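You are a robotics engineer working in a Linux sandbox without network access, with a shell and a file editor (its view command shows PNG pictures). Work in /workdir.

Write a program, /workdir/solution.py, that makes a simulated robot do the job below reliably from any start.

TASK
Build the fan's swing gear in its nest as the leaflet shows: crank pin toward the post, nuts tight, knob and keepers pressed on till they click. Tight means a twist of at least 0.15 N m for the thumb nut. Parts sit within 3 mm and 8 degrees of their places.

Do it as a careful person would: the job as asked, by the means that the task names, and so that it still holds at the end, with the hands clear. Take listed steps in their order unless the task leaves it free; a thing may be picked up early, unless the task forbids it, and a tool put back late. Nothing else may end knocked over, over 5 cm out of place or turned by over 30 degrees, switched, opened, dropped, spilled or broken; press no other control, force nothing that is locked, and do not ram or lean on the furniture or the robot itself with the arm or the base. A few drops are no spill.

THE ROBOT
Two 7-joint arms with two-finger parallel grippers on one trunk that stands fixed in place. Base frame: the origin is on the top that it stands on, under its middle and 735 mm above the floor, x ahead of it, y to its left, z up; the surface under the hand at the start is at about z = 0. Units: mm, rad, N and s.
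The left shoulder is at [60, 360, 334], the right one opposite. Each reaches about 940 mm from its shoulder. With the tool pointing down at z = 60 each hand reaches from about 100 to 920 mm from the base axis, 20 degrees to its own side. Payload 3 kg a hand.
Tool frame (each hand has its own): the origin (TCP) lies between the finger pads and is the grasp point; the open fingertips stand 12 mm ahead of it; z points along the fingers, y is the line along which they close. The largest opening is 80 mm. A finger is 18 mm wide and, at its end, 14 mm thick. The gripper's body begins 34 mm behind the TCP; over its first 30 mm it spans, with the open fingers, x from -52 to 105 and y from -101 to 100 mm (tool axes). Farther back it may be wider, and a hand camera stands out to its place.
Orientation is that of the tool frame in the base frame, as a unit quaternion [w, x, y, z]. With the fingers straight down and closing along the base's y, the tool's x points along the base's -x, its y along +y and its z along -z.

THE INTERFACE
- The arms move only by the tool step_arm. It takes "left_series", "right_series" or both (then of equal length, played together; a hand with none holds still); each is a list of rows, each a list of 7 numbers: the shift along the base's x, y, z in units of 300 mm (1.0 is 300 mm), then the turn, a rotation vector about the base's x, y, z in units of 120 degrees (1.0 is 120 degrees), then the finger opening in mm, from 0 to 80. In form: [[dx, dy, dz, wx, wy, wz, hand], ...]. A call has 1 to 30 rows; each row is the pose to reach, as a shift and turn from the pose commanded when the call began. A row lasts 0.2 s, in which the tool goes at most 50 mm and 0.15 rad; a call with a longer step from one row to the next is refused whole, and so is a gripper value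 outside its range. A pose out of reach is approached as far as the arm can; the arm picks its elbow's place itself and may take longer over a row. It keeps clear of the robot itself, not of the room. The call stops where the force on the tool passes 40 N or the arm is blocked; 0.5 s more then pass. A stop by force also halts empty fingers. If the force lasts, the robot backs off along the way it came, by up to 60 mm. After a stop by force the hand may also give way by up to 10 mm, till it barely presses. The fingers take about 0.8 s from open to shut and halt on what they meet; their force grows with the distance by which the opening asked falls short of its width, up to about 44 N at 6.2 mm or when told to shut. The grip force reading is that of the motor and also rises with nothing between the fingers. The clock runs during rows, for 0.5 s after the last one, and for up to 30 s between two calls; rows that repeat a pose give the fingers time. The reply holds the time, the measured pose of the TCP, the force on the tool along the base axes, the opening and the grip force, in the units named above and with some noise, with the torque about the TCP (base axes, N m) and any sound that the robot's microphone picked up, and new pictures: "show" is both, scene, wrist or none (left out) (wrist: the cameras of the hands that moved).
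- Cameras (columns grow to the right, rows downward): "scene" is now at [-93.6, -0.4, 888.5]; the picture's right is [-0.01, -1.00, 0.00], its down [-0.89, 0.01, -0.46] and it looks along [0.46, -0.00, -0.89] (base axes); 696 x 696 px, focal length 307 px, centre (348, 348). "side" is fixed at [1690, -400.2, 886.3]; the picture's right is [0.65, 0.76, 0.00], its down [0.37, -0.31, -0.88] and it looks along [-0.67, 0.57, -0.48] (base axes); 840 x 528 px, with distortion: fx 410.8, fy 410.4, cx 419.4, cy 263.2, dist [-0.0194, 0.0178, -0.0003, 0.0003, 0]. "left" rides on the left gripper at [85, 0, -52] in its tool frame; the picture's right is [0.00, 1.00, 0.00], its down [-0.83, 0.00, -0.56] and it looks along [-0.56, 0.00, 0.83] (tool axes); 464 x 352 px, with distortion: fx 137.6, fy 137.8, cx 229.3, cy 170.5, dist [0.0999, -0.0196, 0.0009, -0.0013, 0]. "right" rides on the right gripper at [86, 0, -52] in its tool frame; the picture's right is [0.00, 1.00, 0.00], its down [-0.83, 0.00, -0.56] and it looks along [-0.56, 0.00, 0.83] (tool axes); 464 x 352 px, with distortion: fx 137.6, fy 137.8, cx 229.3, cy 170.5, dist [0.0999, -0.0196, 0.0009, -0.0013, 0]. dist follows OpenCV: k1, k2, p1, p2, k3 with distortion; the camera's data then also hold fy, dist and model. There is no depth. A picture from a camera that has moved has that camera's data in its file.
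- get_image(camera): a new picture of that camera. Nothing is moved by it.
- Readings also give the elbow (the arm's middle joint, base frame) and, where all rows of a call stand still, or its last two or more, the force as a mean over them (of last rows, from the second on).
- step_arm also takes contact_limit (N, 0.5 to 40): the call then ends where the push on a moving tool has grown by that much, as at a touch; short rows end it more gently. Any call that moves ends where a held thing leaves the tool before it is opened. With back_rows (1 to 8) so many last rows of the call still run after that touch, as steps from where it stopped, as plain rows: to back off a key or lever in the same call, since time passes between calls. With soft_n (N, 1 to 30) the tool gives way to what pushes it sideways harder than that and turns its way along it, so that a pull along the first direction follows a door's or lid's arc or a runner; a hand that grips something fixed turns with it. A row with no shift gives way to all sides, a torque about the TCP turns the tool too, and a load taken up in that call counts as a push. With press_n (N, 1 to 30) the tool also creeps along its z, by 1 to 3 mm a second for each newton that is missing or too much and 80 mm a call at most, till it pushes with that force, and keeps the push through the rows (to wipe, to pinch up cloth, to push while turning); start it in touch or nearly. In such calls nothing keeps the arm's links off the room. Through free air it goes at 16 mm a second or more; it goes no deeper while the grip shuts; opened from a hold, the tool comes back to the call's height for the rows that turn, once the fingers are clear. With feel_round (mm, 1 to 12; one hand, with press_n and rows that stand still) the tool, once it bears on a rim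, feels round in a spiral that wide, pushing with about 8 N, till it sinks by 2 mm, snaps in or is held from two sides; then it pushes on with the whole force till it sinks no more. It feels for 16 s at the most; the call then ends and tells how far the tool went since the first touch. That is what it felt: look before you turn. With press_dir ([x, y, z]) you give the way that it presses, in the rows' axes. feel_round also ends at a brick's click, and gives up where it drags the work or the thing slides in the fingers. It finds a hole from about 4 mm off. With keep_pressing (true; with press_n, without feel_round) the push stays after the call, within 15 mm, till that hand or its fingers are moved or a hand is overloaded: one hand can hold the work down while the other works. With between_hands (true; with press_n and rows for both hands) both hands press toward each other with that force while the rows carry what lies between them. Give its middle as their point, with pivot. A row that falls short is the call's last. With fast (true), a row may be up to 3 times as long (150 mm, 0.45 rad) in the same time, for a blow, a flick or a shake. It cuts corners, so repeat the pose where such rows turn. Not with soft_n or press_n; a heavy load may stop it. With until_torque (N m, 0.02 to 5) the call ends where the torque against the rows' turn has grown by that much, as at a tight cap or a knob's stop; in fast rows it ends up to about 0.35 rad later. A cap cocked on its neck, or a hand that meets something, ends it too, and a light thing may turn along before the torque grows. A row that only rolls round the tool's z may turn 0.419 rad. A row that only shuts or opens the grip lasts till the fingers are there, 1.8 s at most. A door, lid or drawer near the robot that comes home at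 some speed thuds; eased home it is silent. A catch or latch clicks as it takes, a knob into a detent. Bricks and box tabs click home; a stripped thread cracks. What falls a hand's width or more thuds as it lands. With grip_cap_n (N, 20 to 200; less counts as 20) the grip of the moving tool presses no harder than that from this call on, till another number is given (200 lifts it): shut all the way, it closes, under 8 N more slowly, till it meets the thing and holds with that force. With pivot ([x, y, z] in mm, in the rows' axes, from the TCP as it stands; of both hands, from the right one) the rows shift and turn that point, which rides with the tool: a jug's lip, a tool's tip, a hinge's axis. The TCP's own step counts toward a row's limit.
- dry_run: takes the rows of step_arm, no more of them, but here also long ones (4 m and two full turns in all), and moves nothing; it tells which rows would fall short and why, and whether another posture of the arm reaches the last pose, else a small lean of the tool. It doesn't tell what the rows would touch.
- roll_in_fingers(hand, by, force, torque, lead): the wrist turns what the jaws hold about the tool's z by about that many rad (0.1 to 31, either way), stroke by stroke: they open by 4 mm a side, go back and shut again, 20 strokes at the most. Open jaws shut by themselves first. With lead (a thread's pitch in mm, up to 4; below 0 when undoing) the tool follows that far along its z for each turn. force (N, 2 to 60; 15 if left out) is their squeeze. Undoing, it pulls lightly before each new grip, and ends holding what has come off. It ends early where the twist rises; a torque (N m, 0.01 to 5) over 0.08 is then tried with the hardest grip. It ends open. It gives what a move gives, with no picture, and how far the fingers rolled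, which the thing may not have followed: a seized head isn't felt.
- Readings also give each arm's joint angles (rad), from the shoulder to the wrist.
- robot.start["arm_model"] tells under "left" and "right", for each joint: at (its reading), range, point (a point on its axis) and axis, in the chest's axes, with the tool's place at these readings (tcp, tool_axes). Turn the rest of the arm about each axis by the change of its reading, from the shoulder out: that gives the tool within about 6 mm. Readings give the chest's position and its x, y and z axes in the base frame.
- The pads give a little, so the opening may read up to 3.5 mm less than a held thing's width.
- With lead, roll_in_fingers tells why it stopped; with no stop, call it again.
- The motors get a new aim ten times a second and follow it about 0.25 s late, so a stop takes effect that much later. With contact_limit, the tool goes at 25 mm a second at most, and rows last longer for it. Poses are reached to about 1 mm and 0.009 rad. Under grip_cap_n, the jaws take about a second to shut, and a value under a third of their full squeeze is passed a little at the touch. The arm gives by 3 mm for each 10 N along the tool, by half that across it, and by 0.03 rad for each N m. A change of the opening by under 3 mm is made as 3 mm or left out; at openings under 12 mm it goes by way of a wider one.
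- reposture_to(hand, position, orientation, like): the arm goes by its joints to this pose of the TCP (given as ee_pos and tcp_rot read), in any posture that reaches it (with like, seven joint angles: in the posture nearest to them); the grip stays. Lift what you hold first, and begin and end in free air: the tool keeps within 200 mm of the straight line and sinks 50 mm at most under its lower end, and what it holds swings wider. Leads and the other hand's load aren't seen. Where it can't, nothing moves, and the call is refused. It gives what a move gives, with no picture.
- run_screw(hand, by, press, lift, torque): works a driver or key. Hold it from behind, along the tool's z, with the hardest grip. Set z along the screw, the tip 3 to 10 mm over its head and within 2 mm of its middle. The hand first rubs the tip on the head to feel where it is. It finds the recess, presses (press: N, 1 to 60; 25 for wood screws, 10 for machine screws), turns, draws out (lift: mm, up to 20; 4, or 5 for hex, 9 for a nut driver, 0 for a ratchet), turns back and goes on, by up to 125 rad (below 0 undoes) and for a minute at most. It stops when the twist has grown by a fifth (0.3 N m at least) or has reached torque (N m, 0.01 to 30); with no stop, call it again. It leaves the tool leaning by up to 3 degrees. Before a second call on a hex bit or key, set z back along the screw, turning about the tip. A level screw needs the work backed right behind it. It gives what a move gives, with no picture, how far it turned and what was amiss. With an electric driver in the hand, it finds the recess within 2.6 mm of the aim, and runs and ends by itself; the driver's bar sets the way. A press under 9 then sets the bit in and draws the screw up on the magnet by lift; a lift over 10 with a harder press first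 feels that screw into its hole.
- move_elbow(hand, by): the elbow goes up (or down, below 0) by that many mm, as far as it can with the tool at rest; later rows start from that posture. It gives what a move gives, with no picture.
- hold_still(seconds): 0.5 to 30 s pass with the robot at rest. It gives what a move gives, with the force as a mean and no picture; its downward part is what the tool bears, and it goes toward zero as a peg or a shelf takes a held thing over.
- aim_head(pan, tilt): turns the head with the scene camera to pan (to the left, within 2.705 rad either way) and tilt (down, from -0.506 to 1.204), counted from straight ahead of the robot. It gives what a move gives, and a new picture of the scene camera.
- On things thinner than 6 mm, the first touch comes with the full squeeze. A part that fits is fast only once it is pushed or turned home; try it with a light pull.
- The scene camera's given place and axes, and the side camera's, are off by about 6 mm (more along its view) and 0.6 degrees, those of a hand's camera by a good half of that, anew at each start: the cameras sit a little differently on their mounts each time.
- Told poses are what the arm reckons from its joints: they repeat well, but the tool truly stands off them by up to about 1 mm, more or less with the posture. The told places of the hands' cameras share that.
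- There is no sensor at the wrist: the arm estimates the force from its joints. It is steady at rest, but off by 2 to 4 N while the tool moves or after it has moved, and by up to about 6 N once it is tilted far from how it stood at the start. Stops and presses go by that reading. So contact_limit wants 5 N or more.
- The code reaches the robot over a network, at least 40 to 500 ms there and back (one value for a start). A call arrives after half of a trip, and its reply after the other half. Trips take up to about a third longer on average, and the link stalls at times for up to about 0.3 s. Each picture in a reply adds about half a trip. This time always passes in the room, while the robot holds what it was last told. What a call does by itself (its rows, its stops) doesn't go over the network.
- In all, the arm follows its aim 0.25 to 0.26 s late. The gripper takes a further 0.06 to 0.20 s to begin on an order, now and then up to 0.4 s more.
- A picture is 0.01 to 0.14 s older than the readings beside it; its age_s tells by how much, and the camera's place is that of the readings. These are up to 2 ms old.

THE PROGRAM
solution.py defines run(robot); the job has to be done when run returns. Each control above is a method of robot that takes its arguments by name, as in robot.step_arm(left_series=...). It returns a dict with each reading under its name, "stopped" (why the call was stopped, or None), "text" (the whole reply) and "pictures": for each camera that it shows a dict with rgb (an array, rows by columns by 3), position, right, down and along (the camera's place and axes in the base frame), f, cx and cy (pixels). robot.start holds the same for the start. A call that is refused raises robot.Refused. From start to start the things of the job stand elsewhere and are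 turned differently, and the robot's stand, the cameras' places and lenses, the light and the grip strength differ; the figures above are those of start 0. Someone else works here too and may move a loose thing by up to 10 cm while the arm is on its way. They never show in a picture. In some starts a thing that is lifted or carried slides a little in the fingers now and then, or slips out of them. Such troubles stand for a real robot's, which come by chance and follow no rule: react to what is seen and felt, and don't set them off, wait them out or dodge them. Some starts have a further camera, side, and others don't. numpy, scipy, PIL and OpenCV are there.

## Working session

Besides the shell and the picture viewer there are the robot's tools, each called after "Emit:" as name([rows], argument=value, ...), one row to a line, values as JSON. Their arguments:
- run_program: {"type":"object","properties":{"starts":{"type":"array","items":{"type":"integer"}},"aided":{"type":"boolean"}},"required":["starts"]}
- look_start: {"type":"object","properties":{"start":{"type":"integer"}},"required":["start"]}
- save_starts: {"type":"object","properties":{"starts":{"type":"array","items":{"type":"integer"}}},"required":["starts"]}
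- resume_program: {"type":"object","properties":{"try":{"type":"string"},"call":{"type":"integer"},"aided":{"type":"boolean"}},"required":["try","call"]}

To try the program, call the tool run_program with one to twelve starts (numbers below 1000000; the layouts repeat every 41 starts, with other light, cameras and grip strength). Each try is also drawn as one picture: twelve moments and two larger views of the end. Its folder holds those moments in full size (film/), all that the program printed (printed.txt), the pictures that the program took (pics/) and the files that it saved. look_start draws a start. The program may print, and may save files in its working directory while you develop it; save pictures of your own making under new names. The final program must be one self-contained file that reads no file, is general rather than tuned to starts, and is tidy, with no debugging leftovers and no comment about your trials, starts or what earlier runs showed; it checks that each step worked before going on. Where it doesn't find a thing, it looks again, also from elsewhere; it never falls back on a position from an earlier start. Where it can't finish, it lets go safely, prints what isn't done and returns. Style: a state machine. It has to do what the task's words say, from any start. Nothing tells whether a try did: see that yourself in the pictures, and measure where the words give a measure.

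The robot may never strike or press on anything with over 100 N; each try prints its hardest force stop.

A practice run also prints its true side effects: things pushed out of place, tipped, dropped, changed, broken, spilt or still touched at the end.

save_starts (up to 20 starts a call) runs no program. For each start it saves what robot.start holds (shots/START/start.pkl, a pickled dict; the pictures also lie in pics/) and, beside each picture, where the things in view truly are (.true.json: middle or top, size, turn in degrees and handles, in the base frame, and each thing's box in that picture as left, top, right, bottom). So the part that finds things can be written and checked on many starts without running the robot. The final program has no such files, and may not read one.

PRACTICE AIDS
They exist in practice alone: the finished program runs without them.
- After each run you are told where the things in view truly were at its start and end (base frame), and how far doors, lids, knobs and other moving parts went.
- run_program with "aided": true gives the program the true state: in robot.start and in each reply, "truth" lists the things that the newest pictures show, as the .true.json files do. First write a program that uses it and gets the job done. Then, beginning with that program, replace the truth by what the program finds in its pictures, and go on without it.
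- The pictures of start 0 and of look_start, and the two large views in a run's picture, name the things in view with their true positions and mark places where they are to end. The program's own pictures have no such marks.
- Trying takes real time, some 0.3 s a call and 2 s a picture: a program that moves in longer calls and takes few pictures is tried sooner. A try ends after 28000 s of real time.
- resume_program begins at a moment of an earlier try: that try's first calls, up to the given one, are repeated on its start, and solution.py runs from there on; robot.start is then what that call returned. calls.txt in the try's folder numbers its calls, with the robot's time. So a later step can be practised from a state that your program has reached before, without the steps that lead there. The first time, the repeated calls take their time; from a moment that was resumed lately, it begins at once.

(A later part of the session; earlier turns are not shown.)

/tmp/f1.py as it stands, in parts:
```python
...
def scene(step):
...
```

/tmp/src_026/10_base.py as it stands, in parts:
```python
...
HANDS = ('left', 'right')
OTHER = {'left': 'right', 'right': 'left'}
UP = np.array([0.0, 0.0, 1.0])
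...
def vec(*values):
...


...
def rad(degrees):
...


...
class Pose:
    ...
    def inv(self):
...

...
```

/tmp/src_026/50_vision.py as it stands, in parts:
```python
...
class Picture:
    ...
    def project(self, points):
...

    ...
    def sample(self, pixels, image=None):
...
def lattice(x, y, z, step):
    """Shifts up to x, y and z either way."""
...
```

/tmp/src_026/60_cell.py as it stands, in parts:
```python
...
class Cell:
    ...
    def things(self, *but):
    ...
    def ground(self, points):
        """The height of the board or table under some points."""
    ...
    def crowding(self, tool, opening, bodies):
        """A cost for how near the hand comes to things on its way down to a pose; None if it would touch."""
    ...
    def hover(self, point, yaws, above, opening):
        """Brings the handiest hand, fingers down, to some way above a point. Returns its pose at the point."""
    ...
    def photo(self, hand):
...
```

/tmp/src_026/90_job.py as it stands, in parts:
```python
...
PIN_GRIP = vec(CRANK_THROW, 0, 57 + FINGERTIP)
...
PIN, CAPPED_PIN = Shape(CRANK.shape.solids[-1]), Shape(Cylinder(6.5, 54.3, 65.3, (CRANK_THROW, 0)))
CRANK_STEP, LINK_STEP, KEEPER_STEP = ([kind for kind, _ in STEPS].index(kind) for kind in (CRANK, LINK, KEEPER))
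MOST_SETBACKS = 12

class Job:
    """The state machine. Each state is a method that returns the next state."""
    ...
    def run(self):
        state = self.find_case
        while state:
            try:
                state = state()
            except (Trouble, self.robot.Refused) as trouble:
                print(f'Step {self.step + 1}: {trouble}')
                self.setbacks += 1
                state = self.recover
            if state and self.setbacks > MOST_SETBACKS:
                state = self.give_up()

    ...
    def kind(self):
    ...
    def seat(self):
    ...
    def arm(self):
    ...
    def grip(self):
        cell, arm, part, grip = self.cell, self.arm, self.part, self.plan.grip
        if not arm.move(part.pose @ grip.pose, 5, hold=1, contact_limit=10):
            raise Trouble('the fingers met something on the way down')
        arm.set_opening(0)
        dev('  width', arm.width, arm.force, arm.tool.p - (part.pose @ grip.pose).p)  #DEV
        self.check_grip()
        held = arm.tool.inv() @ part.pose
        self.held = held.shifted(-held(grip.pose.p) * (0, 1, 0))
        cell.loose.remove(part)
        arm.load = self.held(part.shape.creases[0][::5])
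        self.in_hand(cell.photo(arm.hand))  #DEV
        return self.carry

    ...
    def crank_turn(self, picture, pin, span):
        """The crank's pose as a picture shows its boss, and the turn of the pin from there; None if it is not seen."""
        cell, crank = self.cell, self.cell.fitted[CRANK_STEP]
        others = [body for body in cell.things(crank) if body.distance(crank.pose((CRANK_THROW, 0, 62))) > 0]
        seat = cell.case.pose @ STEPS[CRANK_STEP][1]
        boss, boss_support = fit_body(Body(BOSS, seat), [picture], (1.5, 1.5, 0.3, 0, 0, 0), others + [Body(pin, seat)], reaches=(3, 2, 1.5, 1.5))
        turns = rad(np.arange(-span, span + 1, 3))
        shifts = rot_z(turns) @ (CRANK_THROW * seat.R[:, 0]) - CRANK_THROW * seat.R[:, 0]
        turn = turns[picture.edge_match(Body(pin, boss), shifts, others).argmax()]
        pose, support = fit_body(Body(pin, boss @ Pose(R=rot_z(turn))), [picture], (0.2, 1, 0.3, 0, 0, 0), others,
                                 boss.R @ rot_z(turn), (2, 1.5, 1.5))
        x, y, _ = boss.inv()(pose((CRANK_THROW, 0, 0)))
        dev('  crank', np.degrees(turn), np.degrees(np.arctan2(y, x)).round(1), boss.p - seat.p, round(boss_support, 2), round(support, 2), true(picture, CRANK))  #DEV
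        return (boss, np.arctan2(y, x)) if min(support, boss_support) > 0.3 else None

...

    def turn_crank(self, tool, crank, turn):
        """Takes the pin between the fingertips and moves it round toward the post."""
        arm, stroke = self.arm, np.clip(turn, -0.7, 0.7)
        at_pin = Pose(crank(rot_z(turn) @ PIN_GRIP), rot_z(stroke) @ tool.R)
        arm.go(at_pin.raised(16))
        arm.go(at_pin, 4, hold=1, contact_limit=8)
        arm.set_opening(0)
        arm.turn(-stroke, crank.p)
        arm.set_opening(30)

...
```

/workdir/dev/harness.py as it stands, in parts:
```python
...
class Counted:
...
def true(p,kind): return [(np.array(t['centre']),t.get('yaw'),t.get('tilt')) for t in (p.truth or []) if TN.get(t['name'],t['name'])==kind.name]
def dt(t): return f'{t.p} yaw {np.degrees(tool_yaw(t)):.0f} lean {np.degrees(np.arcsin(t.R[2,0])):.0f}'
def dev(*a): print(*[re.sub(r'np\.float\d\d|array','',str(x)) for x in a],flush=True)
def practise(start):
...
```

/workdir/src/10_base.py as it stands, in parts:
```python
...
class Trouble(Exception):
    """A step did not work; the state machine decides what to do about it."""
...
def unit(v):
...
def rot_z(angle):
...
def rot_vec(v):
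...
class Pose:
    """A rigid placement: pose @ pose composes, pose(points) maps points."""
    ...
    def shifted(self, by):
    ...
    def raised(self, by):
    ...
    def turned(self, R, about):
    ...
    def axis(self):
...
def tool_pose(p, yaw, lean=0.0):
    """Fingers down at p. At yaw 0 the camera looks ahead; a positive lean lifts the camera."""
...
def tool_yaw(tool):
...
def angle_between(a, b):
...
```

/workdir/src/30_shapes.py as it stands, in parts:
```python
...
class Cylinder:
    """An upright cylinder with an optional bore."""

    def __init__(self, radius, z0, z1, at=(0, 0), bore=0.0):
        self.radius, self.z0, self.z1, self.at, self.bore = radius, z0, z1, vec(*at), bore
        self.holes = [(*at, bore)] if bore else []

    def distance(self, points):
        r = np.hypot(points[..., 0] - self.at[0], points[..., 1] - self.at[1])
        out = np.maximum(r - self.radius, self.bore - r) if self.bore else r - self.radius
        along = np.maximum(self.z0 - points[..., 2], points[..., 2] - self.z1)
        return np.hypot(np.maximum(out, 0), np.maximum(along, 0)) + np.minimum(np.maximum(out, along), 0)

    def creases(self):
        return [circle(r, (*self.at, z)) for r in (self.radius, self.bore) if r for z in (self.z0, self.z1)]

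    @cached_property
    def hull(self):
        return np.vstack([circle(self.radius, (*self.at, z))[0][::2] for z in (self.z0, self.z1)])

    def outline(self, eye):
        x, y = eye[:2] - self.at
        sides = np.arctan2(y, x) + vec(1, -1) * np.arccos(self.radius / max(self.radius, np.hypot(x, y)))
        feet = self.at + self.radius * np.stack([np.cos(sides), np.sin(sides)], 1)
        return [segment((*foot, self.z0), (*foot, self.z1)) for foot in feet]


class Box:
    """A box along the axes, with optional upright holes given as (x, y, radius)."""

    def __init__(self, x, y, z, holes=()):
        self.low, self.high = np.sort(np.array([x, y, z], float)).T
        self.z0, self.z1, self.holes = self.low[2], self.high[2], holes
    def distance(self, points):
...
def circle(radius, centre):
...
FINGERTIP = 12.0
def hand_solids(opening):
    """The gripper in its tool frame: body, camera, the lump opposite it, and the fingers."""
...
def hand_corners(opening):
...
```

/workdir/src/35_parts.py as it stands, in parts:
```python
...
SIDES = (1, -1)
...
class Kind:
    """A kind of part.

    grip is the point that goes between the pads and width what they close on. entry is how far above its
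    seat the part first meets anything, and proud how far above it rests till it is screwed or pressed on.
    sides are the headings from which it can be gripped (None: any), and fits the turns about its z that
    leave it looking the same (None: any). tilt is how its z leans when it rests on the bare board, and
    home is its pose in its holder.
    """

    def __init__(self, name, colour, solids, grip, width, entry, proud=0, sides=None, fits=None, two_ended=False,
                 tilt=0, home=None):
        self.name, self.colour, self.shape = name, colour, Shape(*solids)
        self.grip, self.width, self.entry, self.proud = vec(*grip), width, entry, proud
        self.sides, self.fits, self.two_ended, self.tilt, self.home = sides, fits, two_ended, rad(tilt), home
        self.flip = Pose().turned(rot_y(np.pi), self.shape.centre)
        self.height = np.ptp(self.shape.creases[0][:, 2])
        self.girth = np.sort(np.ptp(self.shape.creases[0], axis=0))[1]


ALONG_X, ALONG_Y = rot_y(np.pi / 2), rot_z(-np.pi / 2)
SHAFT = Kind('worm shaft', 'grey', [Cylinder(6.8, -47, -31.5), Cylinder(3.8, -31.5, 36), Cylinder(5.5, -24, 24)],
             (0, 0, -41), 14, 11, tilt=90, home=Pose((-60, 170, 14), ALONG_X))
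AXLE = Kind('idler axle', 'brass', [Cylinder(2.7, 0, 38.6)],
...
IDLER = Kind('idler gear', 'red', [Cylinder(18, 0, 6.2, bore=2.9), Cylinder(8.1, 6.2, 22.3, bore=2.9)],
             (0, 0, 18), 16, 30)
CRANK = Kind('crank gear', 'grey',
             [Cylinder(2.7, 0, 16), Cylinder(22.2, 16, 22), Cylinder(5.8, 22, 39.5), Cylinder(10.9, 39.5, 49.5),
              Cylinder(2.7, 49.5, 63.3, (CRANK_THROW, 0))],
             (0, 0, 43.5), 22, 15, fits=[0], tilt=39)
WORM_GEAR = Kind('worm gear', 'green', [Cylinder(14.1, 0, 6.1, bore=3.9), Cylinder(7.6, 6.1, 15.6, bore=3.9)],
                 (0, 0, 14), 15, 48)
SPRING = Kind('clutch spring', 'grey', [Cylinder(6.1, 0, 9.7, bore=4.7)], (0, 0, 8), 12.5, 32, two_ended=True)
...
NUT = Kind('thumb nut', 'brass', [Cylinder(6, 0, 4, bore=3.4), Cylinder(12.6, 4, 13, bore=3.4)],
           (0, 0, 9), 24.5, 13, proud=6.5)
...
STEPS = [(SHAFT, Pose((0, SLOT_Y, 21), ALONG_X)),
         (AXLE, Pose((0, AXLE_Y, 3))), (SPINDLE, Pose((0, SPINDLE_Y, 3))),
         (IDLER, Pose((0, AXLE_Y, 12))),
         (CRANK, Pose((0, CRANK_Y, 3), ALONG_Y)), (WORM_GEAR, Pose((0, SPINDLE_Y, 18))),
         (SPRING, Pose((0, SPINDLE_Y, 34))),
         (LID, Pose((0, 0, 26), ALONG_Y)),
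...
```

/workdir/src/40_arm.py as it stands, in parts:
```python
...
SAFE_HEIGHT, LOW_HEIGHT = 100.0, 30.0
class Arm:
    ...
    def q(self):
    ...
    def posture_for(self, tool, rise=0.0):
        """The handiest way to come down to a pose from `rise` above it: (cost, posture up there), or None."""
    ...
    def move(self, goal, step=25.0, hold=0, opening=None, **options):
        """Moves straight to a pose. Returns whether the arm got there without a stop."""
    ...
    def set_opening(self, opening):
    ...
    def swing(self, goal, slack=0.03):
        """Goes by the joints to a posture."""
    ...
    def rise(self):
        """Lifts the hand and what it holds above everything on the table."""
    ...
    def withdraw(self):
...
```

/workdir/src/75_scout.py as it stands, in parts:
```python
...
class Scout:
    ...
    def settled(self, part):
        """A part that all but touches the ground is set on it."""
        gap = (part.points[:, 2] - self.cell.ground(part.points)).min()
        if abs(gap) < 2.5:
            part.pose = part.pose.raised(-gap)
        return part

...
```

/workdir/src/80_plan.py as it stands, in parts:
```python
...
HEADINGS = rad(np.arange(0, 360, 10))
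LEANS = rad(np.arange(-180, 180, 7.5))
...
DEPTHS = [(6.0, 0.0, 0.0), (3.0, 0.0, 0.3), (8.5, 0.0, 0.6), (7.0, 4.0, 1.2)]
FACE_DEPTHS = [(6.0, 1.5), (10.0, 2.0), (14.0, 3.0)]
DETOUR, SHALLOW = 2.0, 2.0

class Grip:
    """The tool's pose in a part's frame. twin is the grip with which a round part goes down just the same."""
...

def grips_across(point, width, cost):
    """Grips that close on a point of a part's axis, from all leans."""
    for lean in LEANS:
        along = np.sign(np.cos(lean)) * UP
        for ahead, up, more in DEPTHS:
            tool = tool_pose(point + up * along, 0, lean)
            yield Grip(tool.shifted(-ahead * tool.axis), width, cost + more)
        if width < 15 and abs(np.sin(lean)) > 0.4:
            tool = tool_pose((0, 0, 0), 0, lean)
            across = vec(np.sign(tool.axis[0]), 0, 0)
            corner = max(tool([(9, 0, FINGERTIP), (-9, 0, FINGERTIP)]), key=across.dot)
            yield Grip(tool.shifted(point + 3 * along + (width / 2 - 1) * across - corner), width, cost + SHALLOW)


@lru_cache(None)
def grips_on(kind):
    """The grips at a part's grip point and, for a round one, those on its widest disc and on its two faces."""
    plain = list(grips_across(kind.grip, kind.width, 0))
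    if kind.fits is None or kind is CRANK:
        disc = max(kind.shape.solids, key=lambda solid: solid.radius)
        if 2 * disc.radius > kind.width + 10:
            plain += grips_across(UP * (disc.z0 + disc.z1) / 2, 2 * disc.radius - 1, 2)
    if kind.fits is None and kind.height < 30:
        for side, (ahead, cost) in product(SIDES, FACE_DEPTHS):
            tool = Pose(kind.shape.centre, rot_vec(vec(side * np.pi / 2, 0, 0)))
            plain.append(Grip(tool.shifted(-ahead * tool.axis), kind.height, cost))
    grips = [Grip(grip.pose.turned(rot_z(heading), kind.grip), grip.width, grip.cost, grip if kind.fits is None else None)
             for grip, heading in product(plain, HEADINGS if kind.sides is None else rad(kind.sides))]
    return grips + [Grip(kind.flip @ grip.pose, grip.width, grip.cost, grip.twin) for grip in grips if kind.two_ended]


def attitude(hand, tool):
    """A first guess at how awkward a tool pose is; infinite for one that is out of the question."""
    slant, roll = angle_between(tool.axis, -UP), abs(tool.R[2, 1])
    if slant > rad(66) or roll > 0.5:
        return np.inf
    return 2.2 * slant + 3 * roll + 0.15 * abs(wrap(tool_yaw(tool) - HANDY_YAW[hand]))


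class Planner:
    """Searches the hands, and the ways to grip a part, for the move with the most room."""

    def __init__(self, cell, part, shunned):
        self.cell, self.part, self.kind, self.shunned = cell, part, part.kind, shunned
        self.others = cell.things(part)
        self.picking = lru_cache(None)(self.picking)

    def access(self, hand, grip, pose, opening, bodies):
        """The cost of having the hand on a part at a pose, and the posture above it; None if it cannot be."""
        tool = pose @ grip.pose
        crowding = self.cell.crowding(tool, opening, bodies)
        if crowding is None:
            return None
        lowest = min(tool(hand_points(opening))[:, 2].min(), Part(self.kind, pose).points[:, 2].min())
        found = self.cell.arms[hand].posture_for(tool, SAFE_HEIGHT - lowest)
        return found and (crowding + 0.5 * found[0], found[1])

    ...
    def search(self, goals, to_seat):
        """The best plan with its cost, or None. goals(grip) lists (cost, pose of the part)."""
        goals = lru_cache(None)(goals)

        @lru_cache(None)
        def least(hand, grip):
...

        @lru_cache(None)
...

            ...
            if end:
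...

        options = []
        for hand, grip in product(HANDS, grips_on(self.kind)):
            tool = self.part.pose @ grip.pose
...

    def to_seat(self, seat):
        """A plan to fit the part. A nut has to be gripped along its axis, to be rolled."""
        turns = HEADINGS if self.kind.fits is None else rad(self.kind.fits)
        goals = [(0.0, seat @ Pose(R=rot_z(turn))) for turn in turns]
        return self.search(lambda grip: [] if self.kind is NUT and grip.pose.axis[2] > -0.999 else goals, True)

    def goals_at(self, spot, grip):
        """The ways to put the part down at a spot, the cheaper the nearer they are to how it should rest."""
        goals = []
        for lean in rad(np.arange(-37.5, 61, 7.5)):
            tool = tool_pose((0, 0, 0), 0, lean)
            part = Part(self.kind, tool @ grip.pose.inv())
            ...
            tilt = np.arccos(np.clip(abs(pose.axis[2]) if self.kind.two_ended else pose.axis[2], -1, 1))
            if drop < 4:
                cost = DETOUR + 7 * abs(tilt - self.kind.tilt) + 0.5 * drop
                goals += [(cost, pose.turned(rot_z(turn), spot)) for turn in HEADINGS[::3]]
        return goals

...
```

```bash
cd /workdir && cat > /tmp/f2.py <<'EOF'
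exec(open('/tmp/f1.py').read().split("if __name__")[0])
for step in (1,2):
  j=scene(step); c=j.cell; kind=j.kind; part=[q for q in c.loose if q.kind is kind][0]
  others=c.things(part)
  for lean in (-45,-37.5,-30,52.5,60,67.5,75):
    for z in ({1:(30,35),2:(42,50)}[step]):
      res=[]
      for yaw in range(-180,180,30):
        t=tool_pose(j.seat((0,0,z)),rad(yaw),rad(lean)); 
        ax=unit(t.axis*(1,1,0)); corner=max(t([(9,0,12),(-9,0,12)])-t.p,key=ax.dot); t=t.shifted(ax*(kind.width/2-1)-corner)
        cr=c.crowding(t,14,others)
        if cr is None: res.append(f'{yaw}:x'); continue
        r=[c.arms[h].posture_for(t,80) for h in HANDS]
        res.append(f'{yaw}:{cr:.1f}/'+'/'.join('-' if not x else f'{x[0]:.1f}' for x in r))
      print(kind.name,lean,z,round(t.p[2]),' '.join(res))
print('picks')
for lean in (-37.5,-33,-30,-22.5,37.5,45,52.5,57):
    res=[]
    for yaw in range(-180,180,30):
        t=tool_pose((330,-150,0),rad(yaw),rad(lean)); t=t.raised(13-t([(9,0,12),(-9,0,12)])[:,2].min())
        cr=c.crowding(t,16,[])
        if cr is None: res.append(f'{yaw}:x'); continue
        r=[c.arms[h].posture_for(t,85) for h in HANDS]
        res.append(f'{yaw}:{cr:.1f}/'+'/'.join('-' if not x else f'{x[0]:.1f}' for x in r))
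    print(lean,round(t(hand_corners(16))[:,2].min(),1),' '.join(res))
EOF
python3 /tmp/f2.py
```

```text
idler axle -45 30 47 -180:x -150:x -120:x -90:x -60:x -30:x 0:x 30:x 60:x 90:x 120:x 150:x
idler axle -45 35 52 -180:x -150:x -120:1.1/0.4/0.0 -90:0.4/2.2/0.0 -60:1.1/5.1/1.0 -30:x 0:x 30:x 60:x 90:x 120:x 150:x
idler axle -37.5 30 49 -180:x -150:x -120:x -90:0.4/1.9/0.0 -60:x -30:x 0:x 30:x 60:x 90:x 120:x 150:x
idler axle -37.5 35 54 -180:x -150:x -120:1.0/0.7/0.0 -90:0.4/1.8/0.0 -60:1.0/3.1/1.3 -30:x 0:x 30:x 60:x 90:x 120:x 150:x
idler axle -30 30 51 -180:x -150:x -120:x -90:0.4/0.6/0.1 -60:x -30:x 0:x 30:x 60:x 90:x 120:x 150:x
idler axle -30 35 56 -180:0.7/0.1/0.0 -150:x -120:0.7/0.3/0.0 -90:0.3/0.6/0.1 -60:0.7/2.0/1.7 -30:x 0:0.7/1.8/1.5 30:x 60:x 90:x 120:x 150:x
idler axle 52.5 30 45 -180:x -150:x -120:x -90:x -60:x -30:x 0:x 30:x 60:x 90:0.8/1.9/0.0 120:x 150:x
idler axle 52.5 35 50 -180:x -150:x -120:x -90:x -60:x -30:x 0:x 30:x 60:1.1/1.2/0.0 90:0.4/2.0/0.0 120:1.2/-/0.0 150:x
idler axle 60 30 43 -180:x -150:x -120:x -90:x -60:x -30:x 0:x 30:x 60:x 90:x 120:x 150:x
idler axle 60 35 48 -180:x -150:x -120:x -90:x -60:x -30:x 0:x 30:x 60:x 90:1.4/2.9/0.9 120:x 150:x
idler axle 67.5 30 41 -180:x -150:x -120:x -90:x -60:x -30:x 0:x 30:x 60:x 90:x 120:x 150:x
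idler axle 67.5 35 46 -180:x -150:x -120:x -90:x -60:x -30:x 0:x 30:x 60:x 90:x 120:x 150:x
idler axle 75 30 39 -180:x -150:x -120:x -90:x -60:x -30:x 0:x 30:x 60:x 90:x 120:x 150:x
idler axle 75 35 44 -180:x -150:x -120:x -90:x -60:x -30:x 0:x 30:x 60:x 90:x 120:x 150:x
clutch spindle -45 42 59 -180:x -150:0.4/0.3/0.0 -120:0.4/0.7/0.0 -90:0.1/2.1/0.1 -60:0.4/4.7/1.3 -30:0.4/-/- 0:x 30:x 60:x 90:x 120:x 150:x
clutch spindle -45 50 67 -180:0.9/0.1/0.0 -150:0.0/0.2/0.0 -120:0.0/0.4/0.0 -90:0.0/2.2/0.1 -60:0.0/4.5/1.4 -30:0.0/-/- 0:0.9/10.4/- 30:x 60:1.0/1.8/4.0 90:x 120:1.0/0.1/0.5 150:x
clutch spindle -37.5 42 61 -180:1.6/0.2/0.0 -150:0.2/0.2/0.0 -120:0.1/0.2/0.0 -90:0.0/1.7/0.2 -60:0.1/3.0/1.6 -30:0.2/-/4.5 0:1.6/-/- 30:x 60:x 90:x 120:x 150:x
clutch spindle -37.5 50 69 -180:0.2/0.2/0.0 -150:0.0/0.3/0.0 -120:0.0/0.6/0.0 -90:0.0/1.5/0.2 -60:0.0/2.9/1.7 -30:0.0/-/4.2 0:0.2/3.8/3.8 30:x 60:0.3/2.1/2.6 90:x 120:0.3/0.1/0.2 150:x
clutch spindle -30 42 63 -180:0.9/0.0/0.0 -150:0.1/0.2/0.0 -120:0.0/0.3/0.0 -90:0.0/1.2/0.3 -60:0.0/2.3/1.9 -30:0.1/1.8/2.0 0:0.9/1.8/2.1 30:x 60:0.9/2.3/2.0 90:x 120:1.0/0.1/0.0 150:x
clutch spindle -30 50 71 -180:0.1/0.0/0.0 -150:0.0/0.2/0.0 -120:0.0/0.2/0.0 -90:0.0/-/0.3 -60:0.0/2.0/2.0 -30:0.0/1.6/1.8 0:0.1/1.7/1.8 30:0.9/2.0/2.4 60:0.1/2.4/1.9 90:x 120:0.1/0.1/0.1 150:0.9/0.0/0.0
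clutch spindle 52.5 42 57 -180:x -150:x -120:x -90:1.2/0.0/1.9 -60:x -30:x 0:x 30:0.7/0.2/0.2 60:0.7/0.3/0.0 90:0.2/1.9/0.0 120:0.7/-/0.1 150:0.7/2.1/0.6
clutch spindle 52.5 50 65 -180:x -150:x -120:x -90:0.8/0.0/1.9 -60:x -30:x 0:x 30:0.0/0.1/0.0 60:0.0/0.3/0.0 90:0.0/2.1/0.0 120:0.0/7.6/0.2 150:0.0/2.0/0.4
clutch spindle 60 42 55 -180:x -150:x -120:x -90:x -60:x -30:x 0:x 30:0.9/8.5/8.4 60:0.9/0.5/0.3 90:0.3/2.3/0.2 120:0.9/-/0.3 150:0.9/2.3/0.7
clutch spindle 60 50 63 -180:x -150:x -120:x -90:x -60:x -30:x 0:x 30:0.0/8.1/8.1 60:0.0/1.2/0.0 90:0.0/2.0/0.0 120:0.0/-/0.0 150:0.0/2.0/0.2
clutch spindle 67.5 42 53 -180:x -150:x -120:x -90:x -60:x -30:x 0:x 30:1.2/-/- 60:0.9/2.9/1.8 90:0.4/3.8/1.7 120:0.9/-/1.9 150:1.2/3.8/2.1
clutch spindle 67.5 50 61 -180:x -150:x -120:x -90:x -60:x -30:x 0:x 30:0.0/-/- 60:0.0/2.1/1.2 90:0.0/3.3/1.1 120:0.0/-/1.2 150:0.1/3.2/1.7
clutch spindle 75 42 51 -180:x -150:x -120:x -90:x -60:x -30:x 0:x 30:x 60:x 90:x 120:x 150:x
clutch spindle 75 50 59 -180:x -150:x -120:x -90:x -60:x -30:x 0:x 30:0.0/-/- 60:0.0/-/- 90:0.0/-/- 120:0.1/-/- 150:x
picks
-37.5 3.7 -180:x -150:x -120:x -90:x -60:x -30:x 0:x 30:x 60:x 90:x 120:x 150:x
-33 12.7 -180:0.1/0.2/0.0 -150:0.1/0.1/0.0 -120:0.1/0.3/0.0 -90:0.1/0.6/0.1 -60:0.1/1.5/- -30:0.1/1.1/- 0:0.1/4.4/- 30:0.1/-/5.7 60:0.1/2.4/2.1 90:0.1/0.3/1.9 120:0.1/0.1/0.0 150:0.1/0.1/0.0
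-30 13.0 -180:0.0/0.1/0.0 -150:0.0/0.3/0.0 -120:0.0/0.3/0.0 -90:0.0/0.8/0.0 -60:0.0/0.5/- -30:0.0/2.1/2.6 0:0.0/2.5/- 30:0.0/5.4/5.2 60:0.0/2.4/2.0 90:0.0/0.3/1.7 120:0.0/0.1/0.4 150:0.0/0.2/0.0
-22.5 13.0 -180:0.0/0.1/0.0 -150:0.0/0.0/0.0 -120:0.0/0.1/0.0 -90:0.0/0.3/0.0 -60:0.0/0.0/- -30:0.0/0.3/1.3 0:0.0/0.7/- 30:0.0/2.4/3.2 60:0.0/2.5/1.9 90:0.0/0.4/- 120:0.0/0.1/0.3 150:0.0/0.0/0.0
37.5 13.0 -180:0.0/0.2/2.0 -150:0.0/0.0/6.5 -120:0.0/0.0/2.3 -90:0.0/0.0/1.8 -60:0.0/0.0/0.3 -30:0.0/0.0/0.1 0:0.0/0.0/0.0 30:0.0/0.2/0.0 60:0.0/0.3/0.0 90:0.0/1.9/0.0 120:0.0/2.8/0.2 150:0.0/1.8/1.8
45 13.0 -180:0.0/1.1/2.3 -150:0.0/0.5/- -120:0.0/0.1/2.7 -90:0.0/0.0/2.0 -60:0.0/0.0/0.5 -30:0.0/0.1/0.4 0:0.0/0.1/0.2 30:0.0/0.4/0.0 60:0.0/1.4/0.1 90:0.0/2.2/0.1 120:0.0/4.8/0.3 150:0.0/2.1/1.8
52.5 13.0 -180:0.0/5.0/3.7 -150:0.0/8.4/- -120:0.0/1.3/4.3 -90:0.0/1.1/3.3 -60:0.0/1.4/1.8 -30:0.0/1.2/1.3 0:0.0/1.2/1.4 30:0.0/1.4/1.1 60:0.0/3.1/1.2 90:0.0/3.3/1.3 120:0.0/-/1.4 150:0.0/3.2/2.4
57 7.4 -180:x -150:x -120:x -90:x -60:x -30:x 0:x 30:x 60:x 90:x 120:x 150:x
```

```bash
cd /workdir && python3 - <<'EOF'
def sub(f,a,b):
    s=open(f).read(); assert s.count(a)==1,(f,a,s.count(a)); open(f,'w').write(s.replace(a,b))
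s=open('src/80_plan.py').read()
a=s.index('def grips_across'); b=s.index('def attitude')
s=s[:a]+'''@lru_cache(None)
def grips_on(kind):
    """The grips across a part and, if it is round and short, those on its two faces."""
    plain = []
    places = [(kind.grip, kind.width, 0)] + [(z * UP, width, SPARE) for z, width in kind.spare]
    for (point, width, extra), lean, (ahead, up, cost) in product(places, LEANS, DEPTHS):
        tool = tool_pose(point + up * np.sign(np.cos(lean)) * UP, 0, lean)
        plain.append(Grip(tool.shifted(-ahead * tool.axis), width, cost + extra))
    if kind.fits is None and kind.height < 30:
        for side, (ahead, cost) in product(SIDES, FACE_DEPTHS):
            tool = Pose(kind.shape.centre, rot_vec(vec(side * np.pi / 2, 0, 0)))
            plain.append(Grip(tool.shifted(-ahead * tool.axis), kind.height, cost))
    grips = [Grip(grip.pose.turned(rot_z(heading), kind.grip), grip.width, grip.cost, grip if kind.fits is None else None)
             for grip, heading in product(plain, HEADINGS if kind.sides is None else rad(kind.sides))]
    return grips + [Grip(kind.flip @ grip.pose, grip.width, grip.cost, grip.twin) for grip in grips if kind.two_ended]


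def bite(kind, grip):
    """How far the pads lie on the part, in mm along the tool's x and z taken together."""
    pad = lattice(9, 0, 9, 0.5) + (0, grip.width / 2 - 0.4, FINGERTIP - 9)
    touching = pad[kind.shape.distance(grip.pose(pad)) < 0]
    return np.linalg.norm(np.ptp(touching, axis=0)) if len(touching) else 0.0


@lru_cache(None)
def drawn_back(kind, grip, shift):
    """A grip moved by a shift in the tool's frame, with a cost for the hold that this loses."""
    moved = Grip(grip.pose @ Pose(shift), grip.width, 0)
    hold = bite(kind, moved)
    moved.cost = grip.cost + 0.5 + 8 / hold if hold > 3 else np.inf
    return moved


'''+s[b:]
s=s.replace("DETOUR, SHALLOW = 2.0, 2.0","DETOUR, SPARE, MOST_DROP = 2.0, 2.0, 8.0")
open('src/80_plan.py','w').write(s)
sub('src/80_plan.py','''    def access(self,''','''    @cached_property
    def grips(self):
        """The grips on the part. On one that has fallen over they are raised where the fingers would meet the ground."""
        part, grips = self.part, []
        for grip in grips_on(self.kind):
            tool = part.pose @ grip.pose
            if attitude('left', tool) < np.inf:
                tips = tool(hand_solids(grip.wide)[3].hull * (1, SIDES, 1))
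                lack = (self.cell.ground(tips) + 1 - tips[:, 2]).max()
                if lack > 0.15 and part.pose.axis[2] < 0.7:
                    twin = drawn_back(self.kind, grip.twin, tuple((lack * tool.R[2]).round(1)))
                    grip = Grip(grip.pose @ grip.twin.pose.inv() @ twin.pose, grip.width, twin.cost, twin)
                grips.append(grip)
        return grips

    def access(self,''')
sub('src/80_plan.py','''tips = tool(hand_solids(grip.wide)[3].hull * (1, SIDES, 1))''','''tips = tool(list(product((-9, 9), vec(-1, 1) * (grip.wide / 2 + 14), [FINGERTIP])))''')
sub('src/80_plan.py','''                    twin = drawn_back(self.kind, grip.twin, tuple((lack * tool.R[2]).round(1)))
                    grip = Grip(grip.pose @ grip.twin.pose.inv() @ twin.pose, grip.width, twin.cost, twin)
''','''                    shift = (lack * tool.R[2]).round(1)
                    twin = drawn_back(self.kind, grip.twin, tuple(shift))
                    grip = Grip(grip.pose @ Pose(shift), grip.width, twin.cost, twin)
''')
sub('src/80_plan.py',"product(HANDS, grips_on(self.kind))","product(HANDS, self.grips)")
sub('src/80_plan.py',"rad(np.arange(-37.5, 61, 7.5))","rad(np.arange(-60, 61, 7.5))")
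sub('src/80_plan.py','''            if drop < 4:
                cost = DETOUR + 7 * abs(tilt - self.kind.tilt) + 0.5 * drop''','''            if drop < MOST_DROP:
                cost = DETOUR + 10 * abs(tilt - self.kind.tilt) + 0.4 * drop''')
sub('src/35_parts.py','''two_ended=False,
                 tilt=0, home=None):''','''two_ended=False,
                 tilt=0, home=None, spare=()):''')
sub('src/35_parts.py','''        self.flip = Pose''','''        self.spare, self.flip = spare, Pose''')
sub('src/35_parts.py','''    grip is the point that goes between the pads and width what they close on. entry''','''    grip is the point that goes between the pads and width what they close on; spare lists the height and
    width of other places by which it can be taken. entry''')
sub('src/35_parts.py',"tilt=90, home=Pose((-60, 170, 14), ALONG_X))","tilt=90, home=Pose((-60, 170, 14), ALONG_X), spare=[(0, 11)])")
sub('src/35_parts.py',"(0, 0, 18), 16, 30)","(0, 0, 18), 16, 30, spare=[(3, 35.5)])")
sub('src/35_parts.py',"fits=[0], tilt=39)","fits=[0], tilt=39, spare=[(19, 44)])")
sub('src/35_parts.py',"(0, 0, 14), 15, 48)","(0, 0, 14), 15, 48, spare=[(3, 28)])")
sub('src/75_scout.py','''        """A part that all but touches the ground is set on it."""
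''','''        """A part that all but touches the ground is set on it. A round one that lies has its y made level."""
        if part.kind.fits is None and abs(part.pose.axis[2]) < 0.999:
            part.pose = part.pose @ Pose(R=rot_z(np.arctan2(part.pose.R[2, 1], part.pose.R[2, 0])))
''')
s=open('/tmp/f1.py').read()
s=s.replace("            pl=Planner(c,part,[]);","            j.scout.settled(part); pl=Planner(c,part,[]);").replace("c{P.grip.cost}","c{P.grip.cost:.1f}").replace("for p in ps[:2]:","for p in ps[:2]*(tilt(ps[0])!=round(np.degrees(kind.tilt)) or kind.home is not None):")
open('/tmp/f1.py','w').write(s)
EOF
(timeout 560 python3 /tmp/f1.py 0 1 2 3 4 5 > /tmp/f1a.txt 2>&1 &) ; timeout 560 python3 /tmp/f1.py 6 7 8 10 11 12 > /tmp/f1b.txt 2>&1; sleep 5; cat /tmp/f1a.txt /tmp/f1b.txt
```

```text
worm shaft (1/25) at [432. -95.]: tilt 0 [10.0 w11 c2.0 53>-30 put 82] tilt 91 [4.6 w14 c0.6 -14>-15 put 90] SEAT 46s
worm shaft (24/25) at [280. -98.]: tilt 91 [4.9 w14 c1.0 6>8 put 90] SEAT 4s
worm shaft (24/25) at [ 295. -169.]: tilt 91 [2.4 w14 c0.6 1>0 put 90] SEAT 2s
idler axle (25/25) at [ 415. -160.]: tilt 90 [8.8 w6 c2.3 -30>60 put 0] SEAT 4s
idler axle (25/25) at [356. 191.]: tilt 90 NO PLAN 7s
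clutch spindle (25/25) at [461.  63.]: tilt 96 [5.5 w8 c0.9 -6>0 put 90] tilt 95 [3.4 w8 c0.6 2>7 put 90] tilt 96 [3.4 w8 c0.6 2>7 put 90] tilt 96 [3.4 w8 c0.6 2>7 put 90] tilt 96 [3.4 w8 c0.6 2>7 put 90]  45s
clutch spindle (25/25) at [387.  89.]: tilt 95 [7.7 w8 c1.5 50>-45 put 0] SEAT 2s
idler gear (11/25) at [259. -36.]: tilt 122 [17.7 w36 c2.0 -17>53 put 53] tilt 0 [2.1 w16 c0.0 0>0 put 0] SEAT 43s
idler gear (11/25) at [391. 127.]: tilt 122 [15.9 w36 c2.0 -32>53 put 38] tilt 0 [2.1 w16 c0.0 0>0 put 0] SEAT 42s
idler gear (3/25) at [362.  77.]: tilt 180 [25.1 w36 c2.6 -37>53 put 90] tilt 122 [17.0 w36 c2.0 39>-30 put 52] tilt 0 [2.1 w16 c0.0 0>0 put 0] SEAT 58s
idler gear (3/25) at [400.  94.]: tilt 180 [26.2 w36 c2.6 -37>53 put 90] tilt 122 [16.9 w36 c2.0 39>-30 put 52] tilt 0 [2.1 w16 c0.0 0>0 put 0] SEAT 58s
crank gear (3/25) at [ 293. -259.]: tilt 110 [6.5 w22 c0.0 -28>45 put 38] tilt 39 [2.6 w22 c0.0 39>0 put 0] SEAT 50s
crank gear (3/25) at [438. 131.]: tilt 108 [5.5 w22 c0.0 -18>53 put 38] tilt 39 [2.3 w22 c0.0 -17>22 put 0] SEAT 57s
clutch spring (12/25) at [432. -95.]: tilt 90 [9.1 w12 c1.3 -30>60 put 0] SEAT 5s
clutch spring (12/25) at [280. -98.]: tilt 90 [14.1 w12 c2.1 -21>45 put 157] tilt 180 [1.4 w12 c0.0 0>0 put 180] SEAT 28s
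clutch spring (5/25) at [ 295. -169.]: tilt 180 [1.5 w12 c0.0 0>0 put 180] SEAT 5s
clutch spring (5/25) at [ 415. -160.]: tilt 180 [1.4 w12 c0.0 0>0 put 180] SEAT 4s
lid (1/25) at [461.  63.]: tilt 90 NO PLAN 5s
lid (9/25) at [ 433. -268.]: tilt 180 [22.7 w58 c0.8 37>-60 put 82] tilt 90 [5.4 w58 c0.0 -30>60 put 0] SEAT 12s
lid (9/25) at [ 432. -217.]: tilt 180 [22.8 w58 c0.6 -30>60 put 90] tilt 90 [5.8 w58 c0.0 -30>60 put 0] SEAT 16s
thumb nut (8/25) at [ 402. -210.]: tilt 90 [8.7 w24 c0.6 53>-30 put 8] tilt 0 [0.9 w24 c0.0 0>0 put 0] SEAT 35s
thumb nut (8/25) at [273.  17.]: tilt 90 [8.9 w24 c0.0 45>-30 put 15] tilt 0 [0.9 w24 c0.0 0>0 put 0] SEAT 37s
thumb nut (6/25) at [334.  63.]: tilt 180 [24.8 w24 c1.1 -30>53 put 98] tilt 90 [11.8 w24 c0.6 -7>53 put 30] tilt 0 [1.0 w24 c0.0 0>0 put 0] SEAT 43s
thumb nut (6/25) at [441.  16.]: tilt 180 [25.2 w24 c1.2 52>-30 put 98] tilt 90 [12.2 w24 c0.0 22>-30 put 38] tilt 0 [0.9 w24 c0.0 0>0 put 0] SEAT 61s
link (10/25) at [ 428. -129.]: tilt 0 NO PLAN 6s
link (10/25) at [ 469. -178.]: tilt 0 [8.1 w12 c1.2 -15>-15 put 0] SEAT 0s
link (8/25) at [ 404. -235.]: tilt 90 NO PLAN 0s
link (8/25) at [379. 120.]: tilt 90 NO PLAN 0s
link (7/25) at [ 274. -198.]: tilt 180 [4.4 w12 c1.2 15>15 put 180] SEAT 1s
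link (7/25) at [464.  88.]: tilt 180 [2.8 w12 c1.2 0>0 put 180] SEAT 1s
pull knob (14/25) at [424.  80.]: tilt 90 [7.7 w20 c0.9 29>-60 put 0] SEAT 4s
pull knob (14/25) at [267. -56.]: tilt 90 [7.7 w20 c1.0 28>-60 put 0] SEAT 4s
pull knob (5/25) at [ 297. -234.]: tilt 180 [25.3 w20 c0.9 53>-30 put 98] tilt 90 [5.1 w20 c0.6 30>-60 put 0] SEAT 15s
pull knob (5/25) at [361.  93.]: tilt 180 [24.7 w20 c0.9 52>-30 put 98] tilt 90 [8.2 w20 c1.0 28>-60 put 0] SEAT 10s
keeper (14/25) at [315.  84.]: tilt 90 [12.8 w13 c1.6 28>-60 put 0] SEAT 3s
keeper (14/25) at [ 366. -225.]: tilt 90 [15.5 w13 c1.2 0>53 put 38] tilt 0 [1.6 w13 c0.0 0>0 put 0] SEAT 43s
keeper (1/25) at [462. -99.]: tilt 135 [25.9 w13 c2.4 16>-22 put 97] tilt 90 [12.4 w13 c2.7 30>-60 put 0] SEAT 46s
keeper (4/25) at [277.  67.]: tilt 180 [26.5 w13 c1.8 52>-30 put 98] tilt 90 [12.1 w13 c1.6 -28>60 put 0] SEAT 11s
keeper (4/25) at [ 291. -104.]: tilt 180 [26.3 w13 c1.8 52>-30 put 98] tilt 90 [7.8 w13 c1.3 45>-45 put 0] SEAT 16s
```

```bash
cd /workdir && python3 - <<'EOF'
def sub(f,a,b):
    s=open(f).read(); assert s.count(a)==1,(f,a,s.count(a)); open(f,'w').write(s.replace(a,b))
sub('src/80_plan.py','slant > rad(66)','slant > rad(68)')
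sub('src/80_plan.py','''        """A plan to fit the part. A nut has to be gripped along its axis, to be rolled."""
''','''        """A plan to fit the part. One that can stand is gripped from above, and a nut right along its axis."""
        slant = rad(1 if self.kind is NUT else 50 if self.kind.tilt == 0 else 180)
''')
sub('src/80_plan.py',"lambda grip: [] if self.kind is NUT and grip.pose.axis[2] > -0.999 else goals, True)","lambda grip: goals if angle_between(grip.pose.axis, -UP) <= slant else [], True)")
sub('src/80_plan.py','''                goals += [(cost, pose.turned(rot_z(turn), spot)) for turn in HEADINGS[::3]]
        return goals''','''                goals += [(cost, pose.turned(rot_z(turn), spot)) for turn in HEADINGS[::3]]
        return [(cost + self.kind.tilt * (1 + pose.axis[0]), pose) for cost, pose in goals]''')
sub('src/80_plan.py','''"""The ways to put the part down at a spot, the cheaper the nearer they are to how it should rest."""''','''"""The ways to put the part down at a spot, the cheaper the nearer they are to how it should rest.

        One that cannot stand is easiest to take up again with its top toward the robot.
        """''')
# crank view
s=open('src/90_job.py').read()
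s=s.replace('''        turns = rad(np.arange(-span, span + 1, 3))
''','''        on_boss, on_lid = (np.median(picture.sample(picture.project(boss(circle(radius, (0, 0, 49.5))[0])))) for radius in (9, 15))
        turns = rad(np.arange(-span, span + 1, 3))
''')
s=s.replace("round(support, 2), true(picture, CRANK))","round(support, 2), round(on_lid / on_boss, 2), true(picture, CRANK))")
a=s.index("        return (boss, np.arctan2(y, x)) if min"); b=s.index("    def turn_crank")
s=s[:a]+'''        doubt = 2 * (min(support, boss_support) < 0.3) + on_lid / on_boss
        return doubt, boss, np.arctan2(y, x)

    def true_crank(self):
        """Checks that the crank pin still points at the post, and turns the crank back if not."""
        cell, seat = self.cell, self.cell.case.pose @ STEPS[CRANK_STEP][1]
        pin, span = CAPPED_PIN if self.step > KEEPER_STEP else PIN, 45 if self.step > LINK_STEP else 180
        for _ in range(4):
            views = []
            for side in (0, np.pi):
                if not views or views[0][0] > GLARE:
                    tool = cell.hover(seat(PIN_GRIP), [seat.yaw + side], 16, 30)
                    views.append(self.crank_turn(cell.photo(cell.active), pin, span))
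            doubt, boss, turn = min(views, key=lambda view: view[0])
            if doubt > 2 or abs(turn) < rad(3 if doubt < GLARE else 9):
                return self.choose
            self.turn_crank(tool, boss, turn)
        print('The crank pin may not point quite at the post.')
        return self.choose

'''+s[b:]
s=s.replace('''        """The crank's pose as a picture shows its boss, and the turn of the pin from there; None if it is not seen."""''','''        """How doubtful a picture of the crank is, the pose of its boss, and the turn of the pin from there.

        Glare on the lid makes it as bright as the boss, and then the edges mislead.
        """''')
s=s.replace("MOST_SETBACKS = 12","GLARE = 0.68\nMOST_SETBACKS = 12")
s=s.replace("except (Trouble, self.robot.Refused) as trouble:","except (Trouble, self.robot.Refused, ValueError, IndexError, cv2.error) as trouble:")
# touching grip
s=s.replace('''        if not arm.move(part.pose @ grip.pose, 5, hold=1, contact_limit=10):
            raise Trouble('the fingers met something on the way down')
''','''        tool = part.pose @ grip.pose
        tips = tool(fingertips(grip.wide))
        if part.pose.axis[2] < 0.7 and (tips[:, 2] - cell.ground(tips)).min() < 1.5:
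            arm.move(tool.raised(-4), 1, hold=1, contact_limit=6)
            dev('  touched', arm.tool.p - tool.p, arm.force)  #DEV
            arm.move(arm.aim.raised(0.4), hold=1)
            dev('  backed', arm.tool.p - tool.p, arm.force)  #DEV
        else:
            arm.move(tool, 5, hold=1, contact_limit=10)
        if arm.aim.p[2] > tool.p[2] + 2:
            raise Trouble('the fingers met something on the way down')
''')
open('src/90_job.py','w').write(s)
sub('src/80_plan.py','''tips = tool(list(product((-9, 9), vec(-1, 1) * (grip.wide / 2 + 14), [FINGERTIP])))''','''tips = tool(fingertips(grip.wide))''')
sub('src/30_shapes.py','''@lru_cache
def hand_corners''','''def fingertips(opening):
    return list(product((-9, 9), (-opening / 2 - 14, opening / 2 + 14), [FINGERTIP]))


@lru_cache
def hand_corners''')
EOF
cat > dev/run_drop.py <<'EOF'
def drop_test(robot,DROP,last,lean=60):
    rng=np.random.default_rng(int(abs(robot.start['left_ee_pos'][0]*10)+abs(robot.start['right_ee_pos'][1]*1000)))
    done=set(); plain=Job.carry
    def carry(s):
        if s.step in DROP and s.step not in done and s.plan.to_seat:
            done.add(s.step); c=s.cell; a=s.arm; c.arms[OTHER[a.hand]].withdraw(); a.rise()
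            for i in range(60):
                f=rng.uniform(0.1,0.8); p=s.part.centre*(1-f)+s.seat.p*f+rng.normal(0,15,3); p[2]=0
                if min(b.distance(p+UP*z) for b in c.things() for z in (15,40))<18 and i<40: continue
                t=tool_pose(p,tool_yaw(a.aim),np.arcsin(a.aim.R[2,0])+rad(rng.choice([lean,-lean*0.7] if s.kind.tilt==0 else [10,-10])))
                t=t.raised(SAFE_HEIGHT-t(np.vstack([a.load,hand_corners(80)]))[:,2].min())
                r=a.posture_for(t)
                if r: break
            a.swing(r[1]); dev('  DROP',s.kind.name,dt(t)); a.set_opening(min(s.plan.grip.width+25,80)); a.set_opening(0); a.opening=0
            raise Trouble('dropped on purpose')
        return plain(s)
    Job.carry=carry
    def start():
        j=Job(Counted(robot)); return j,j.find_case,lambda j,n: j.step>last
    practise(start)
EOF
(cat dev/run_drop.py; echo "def run(robot): drop_test(robot,{1,2},2)") | ./mk.sh
```

```text
(no output)
```

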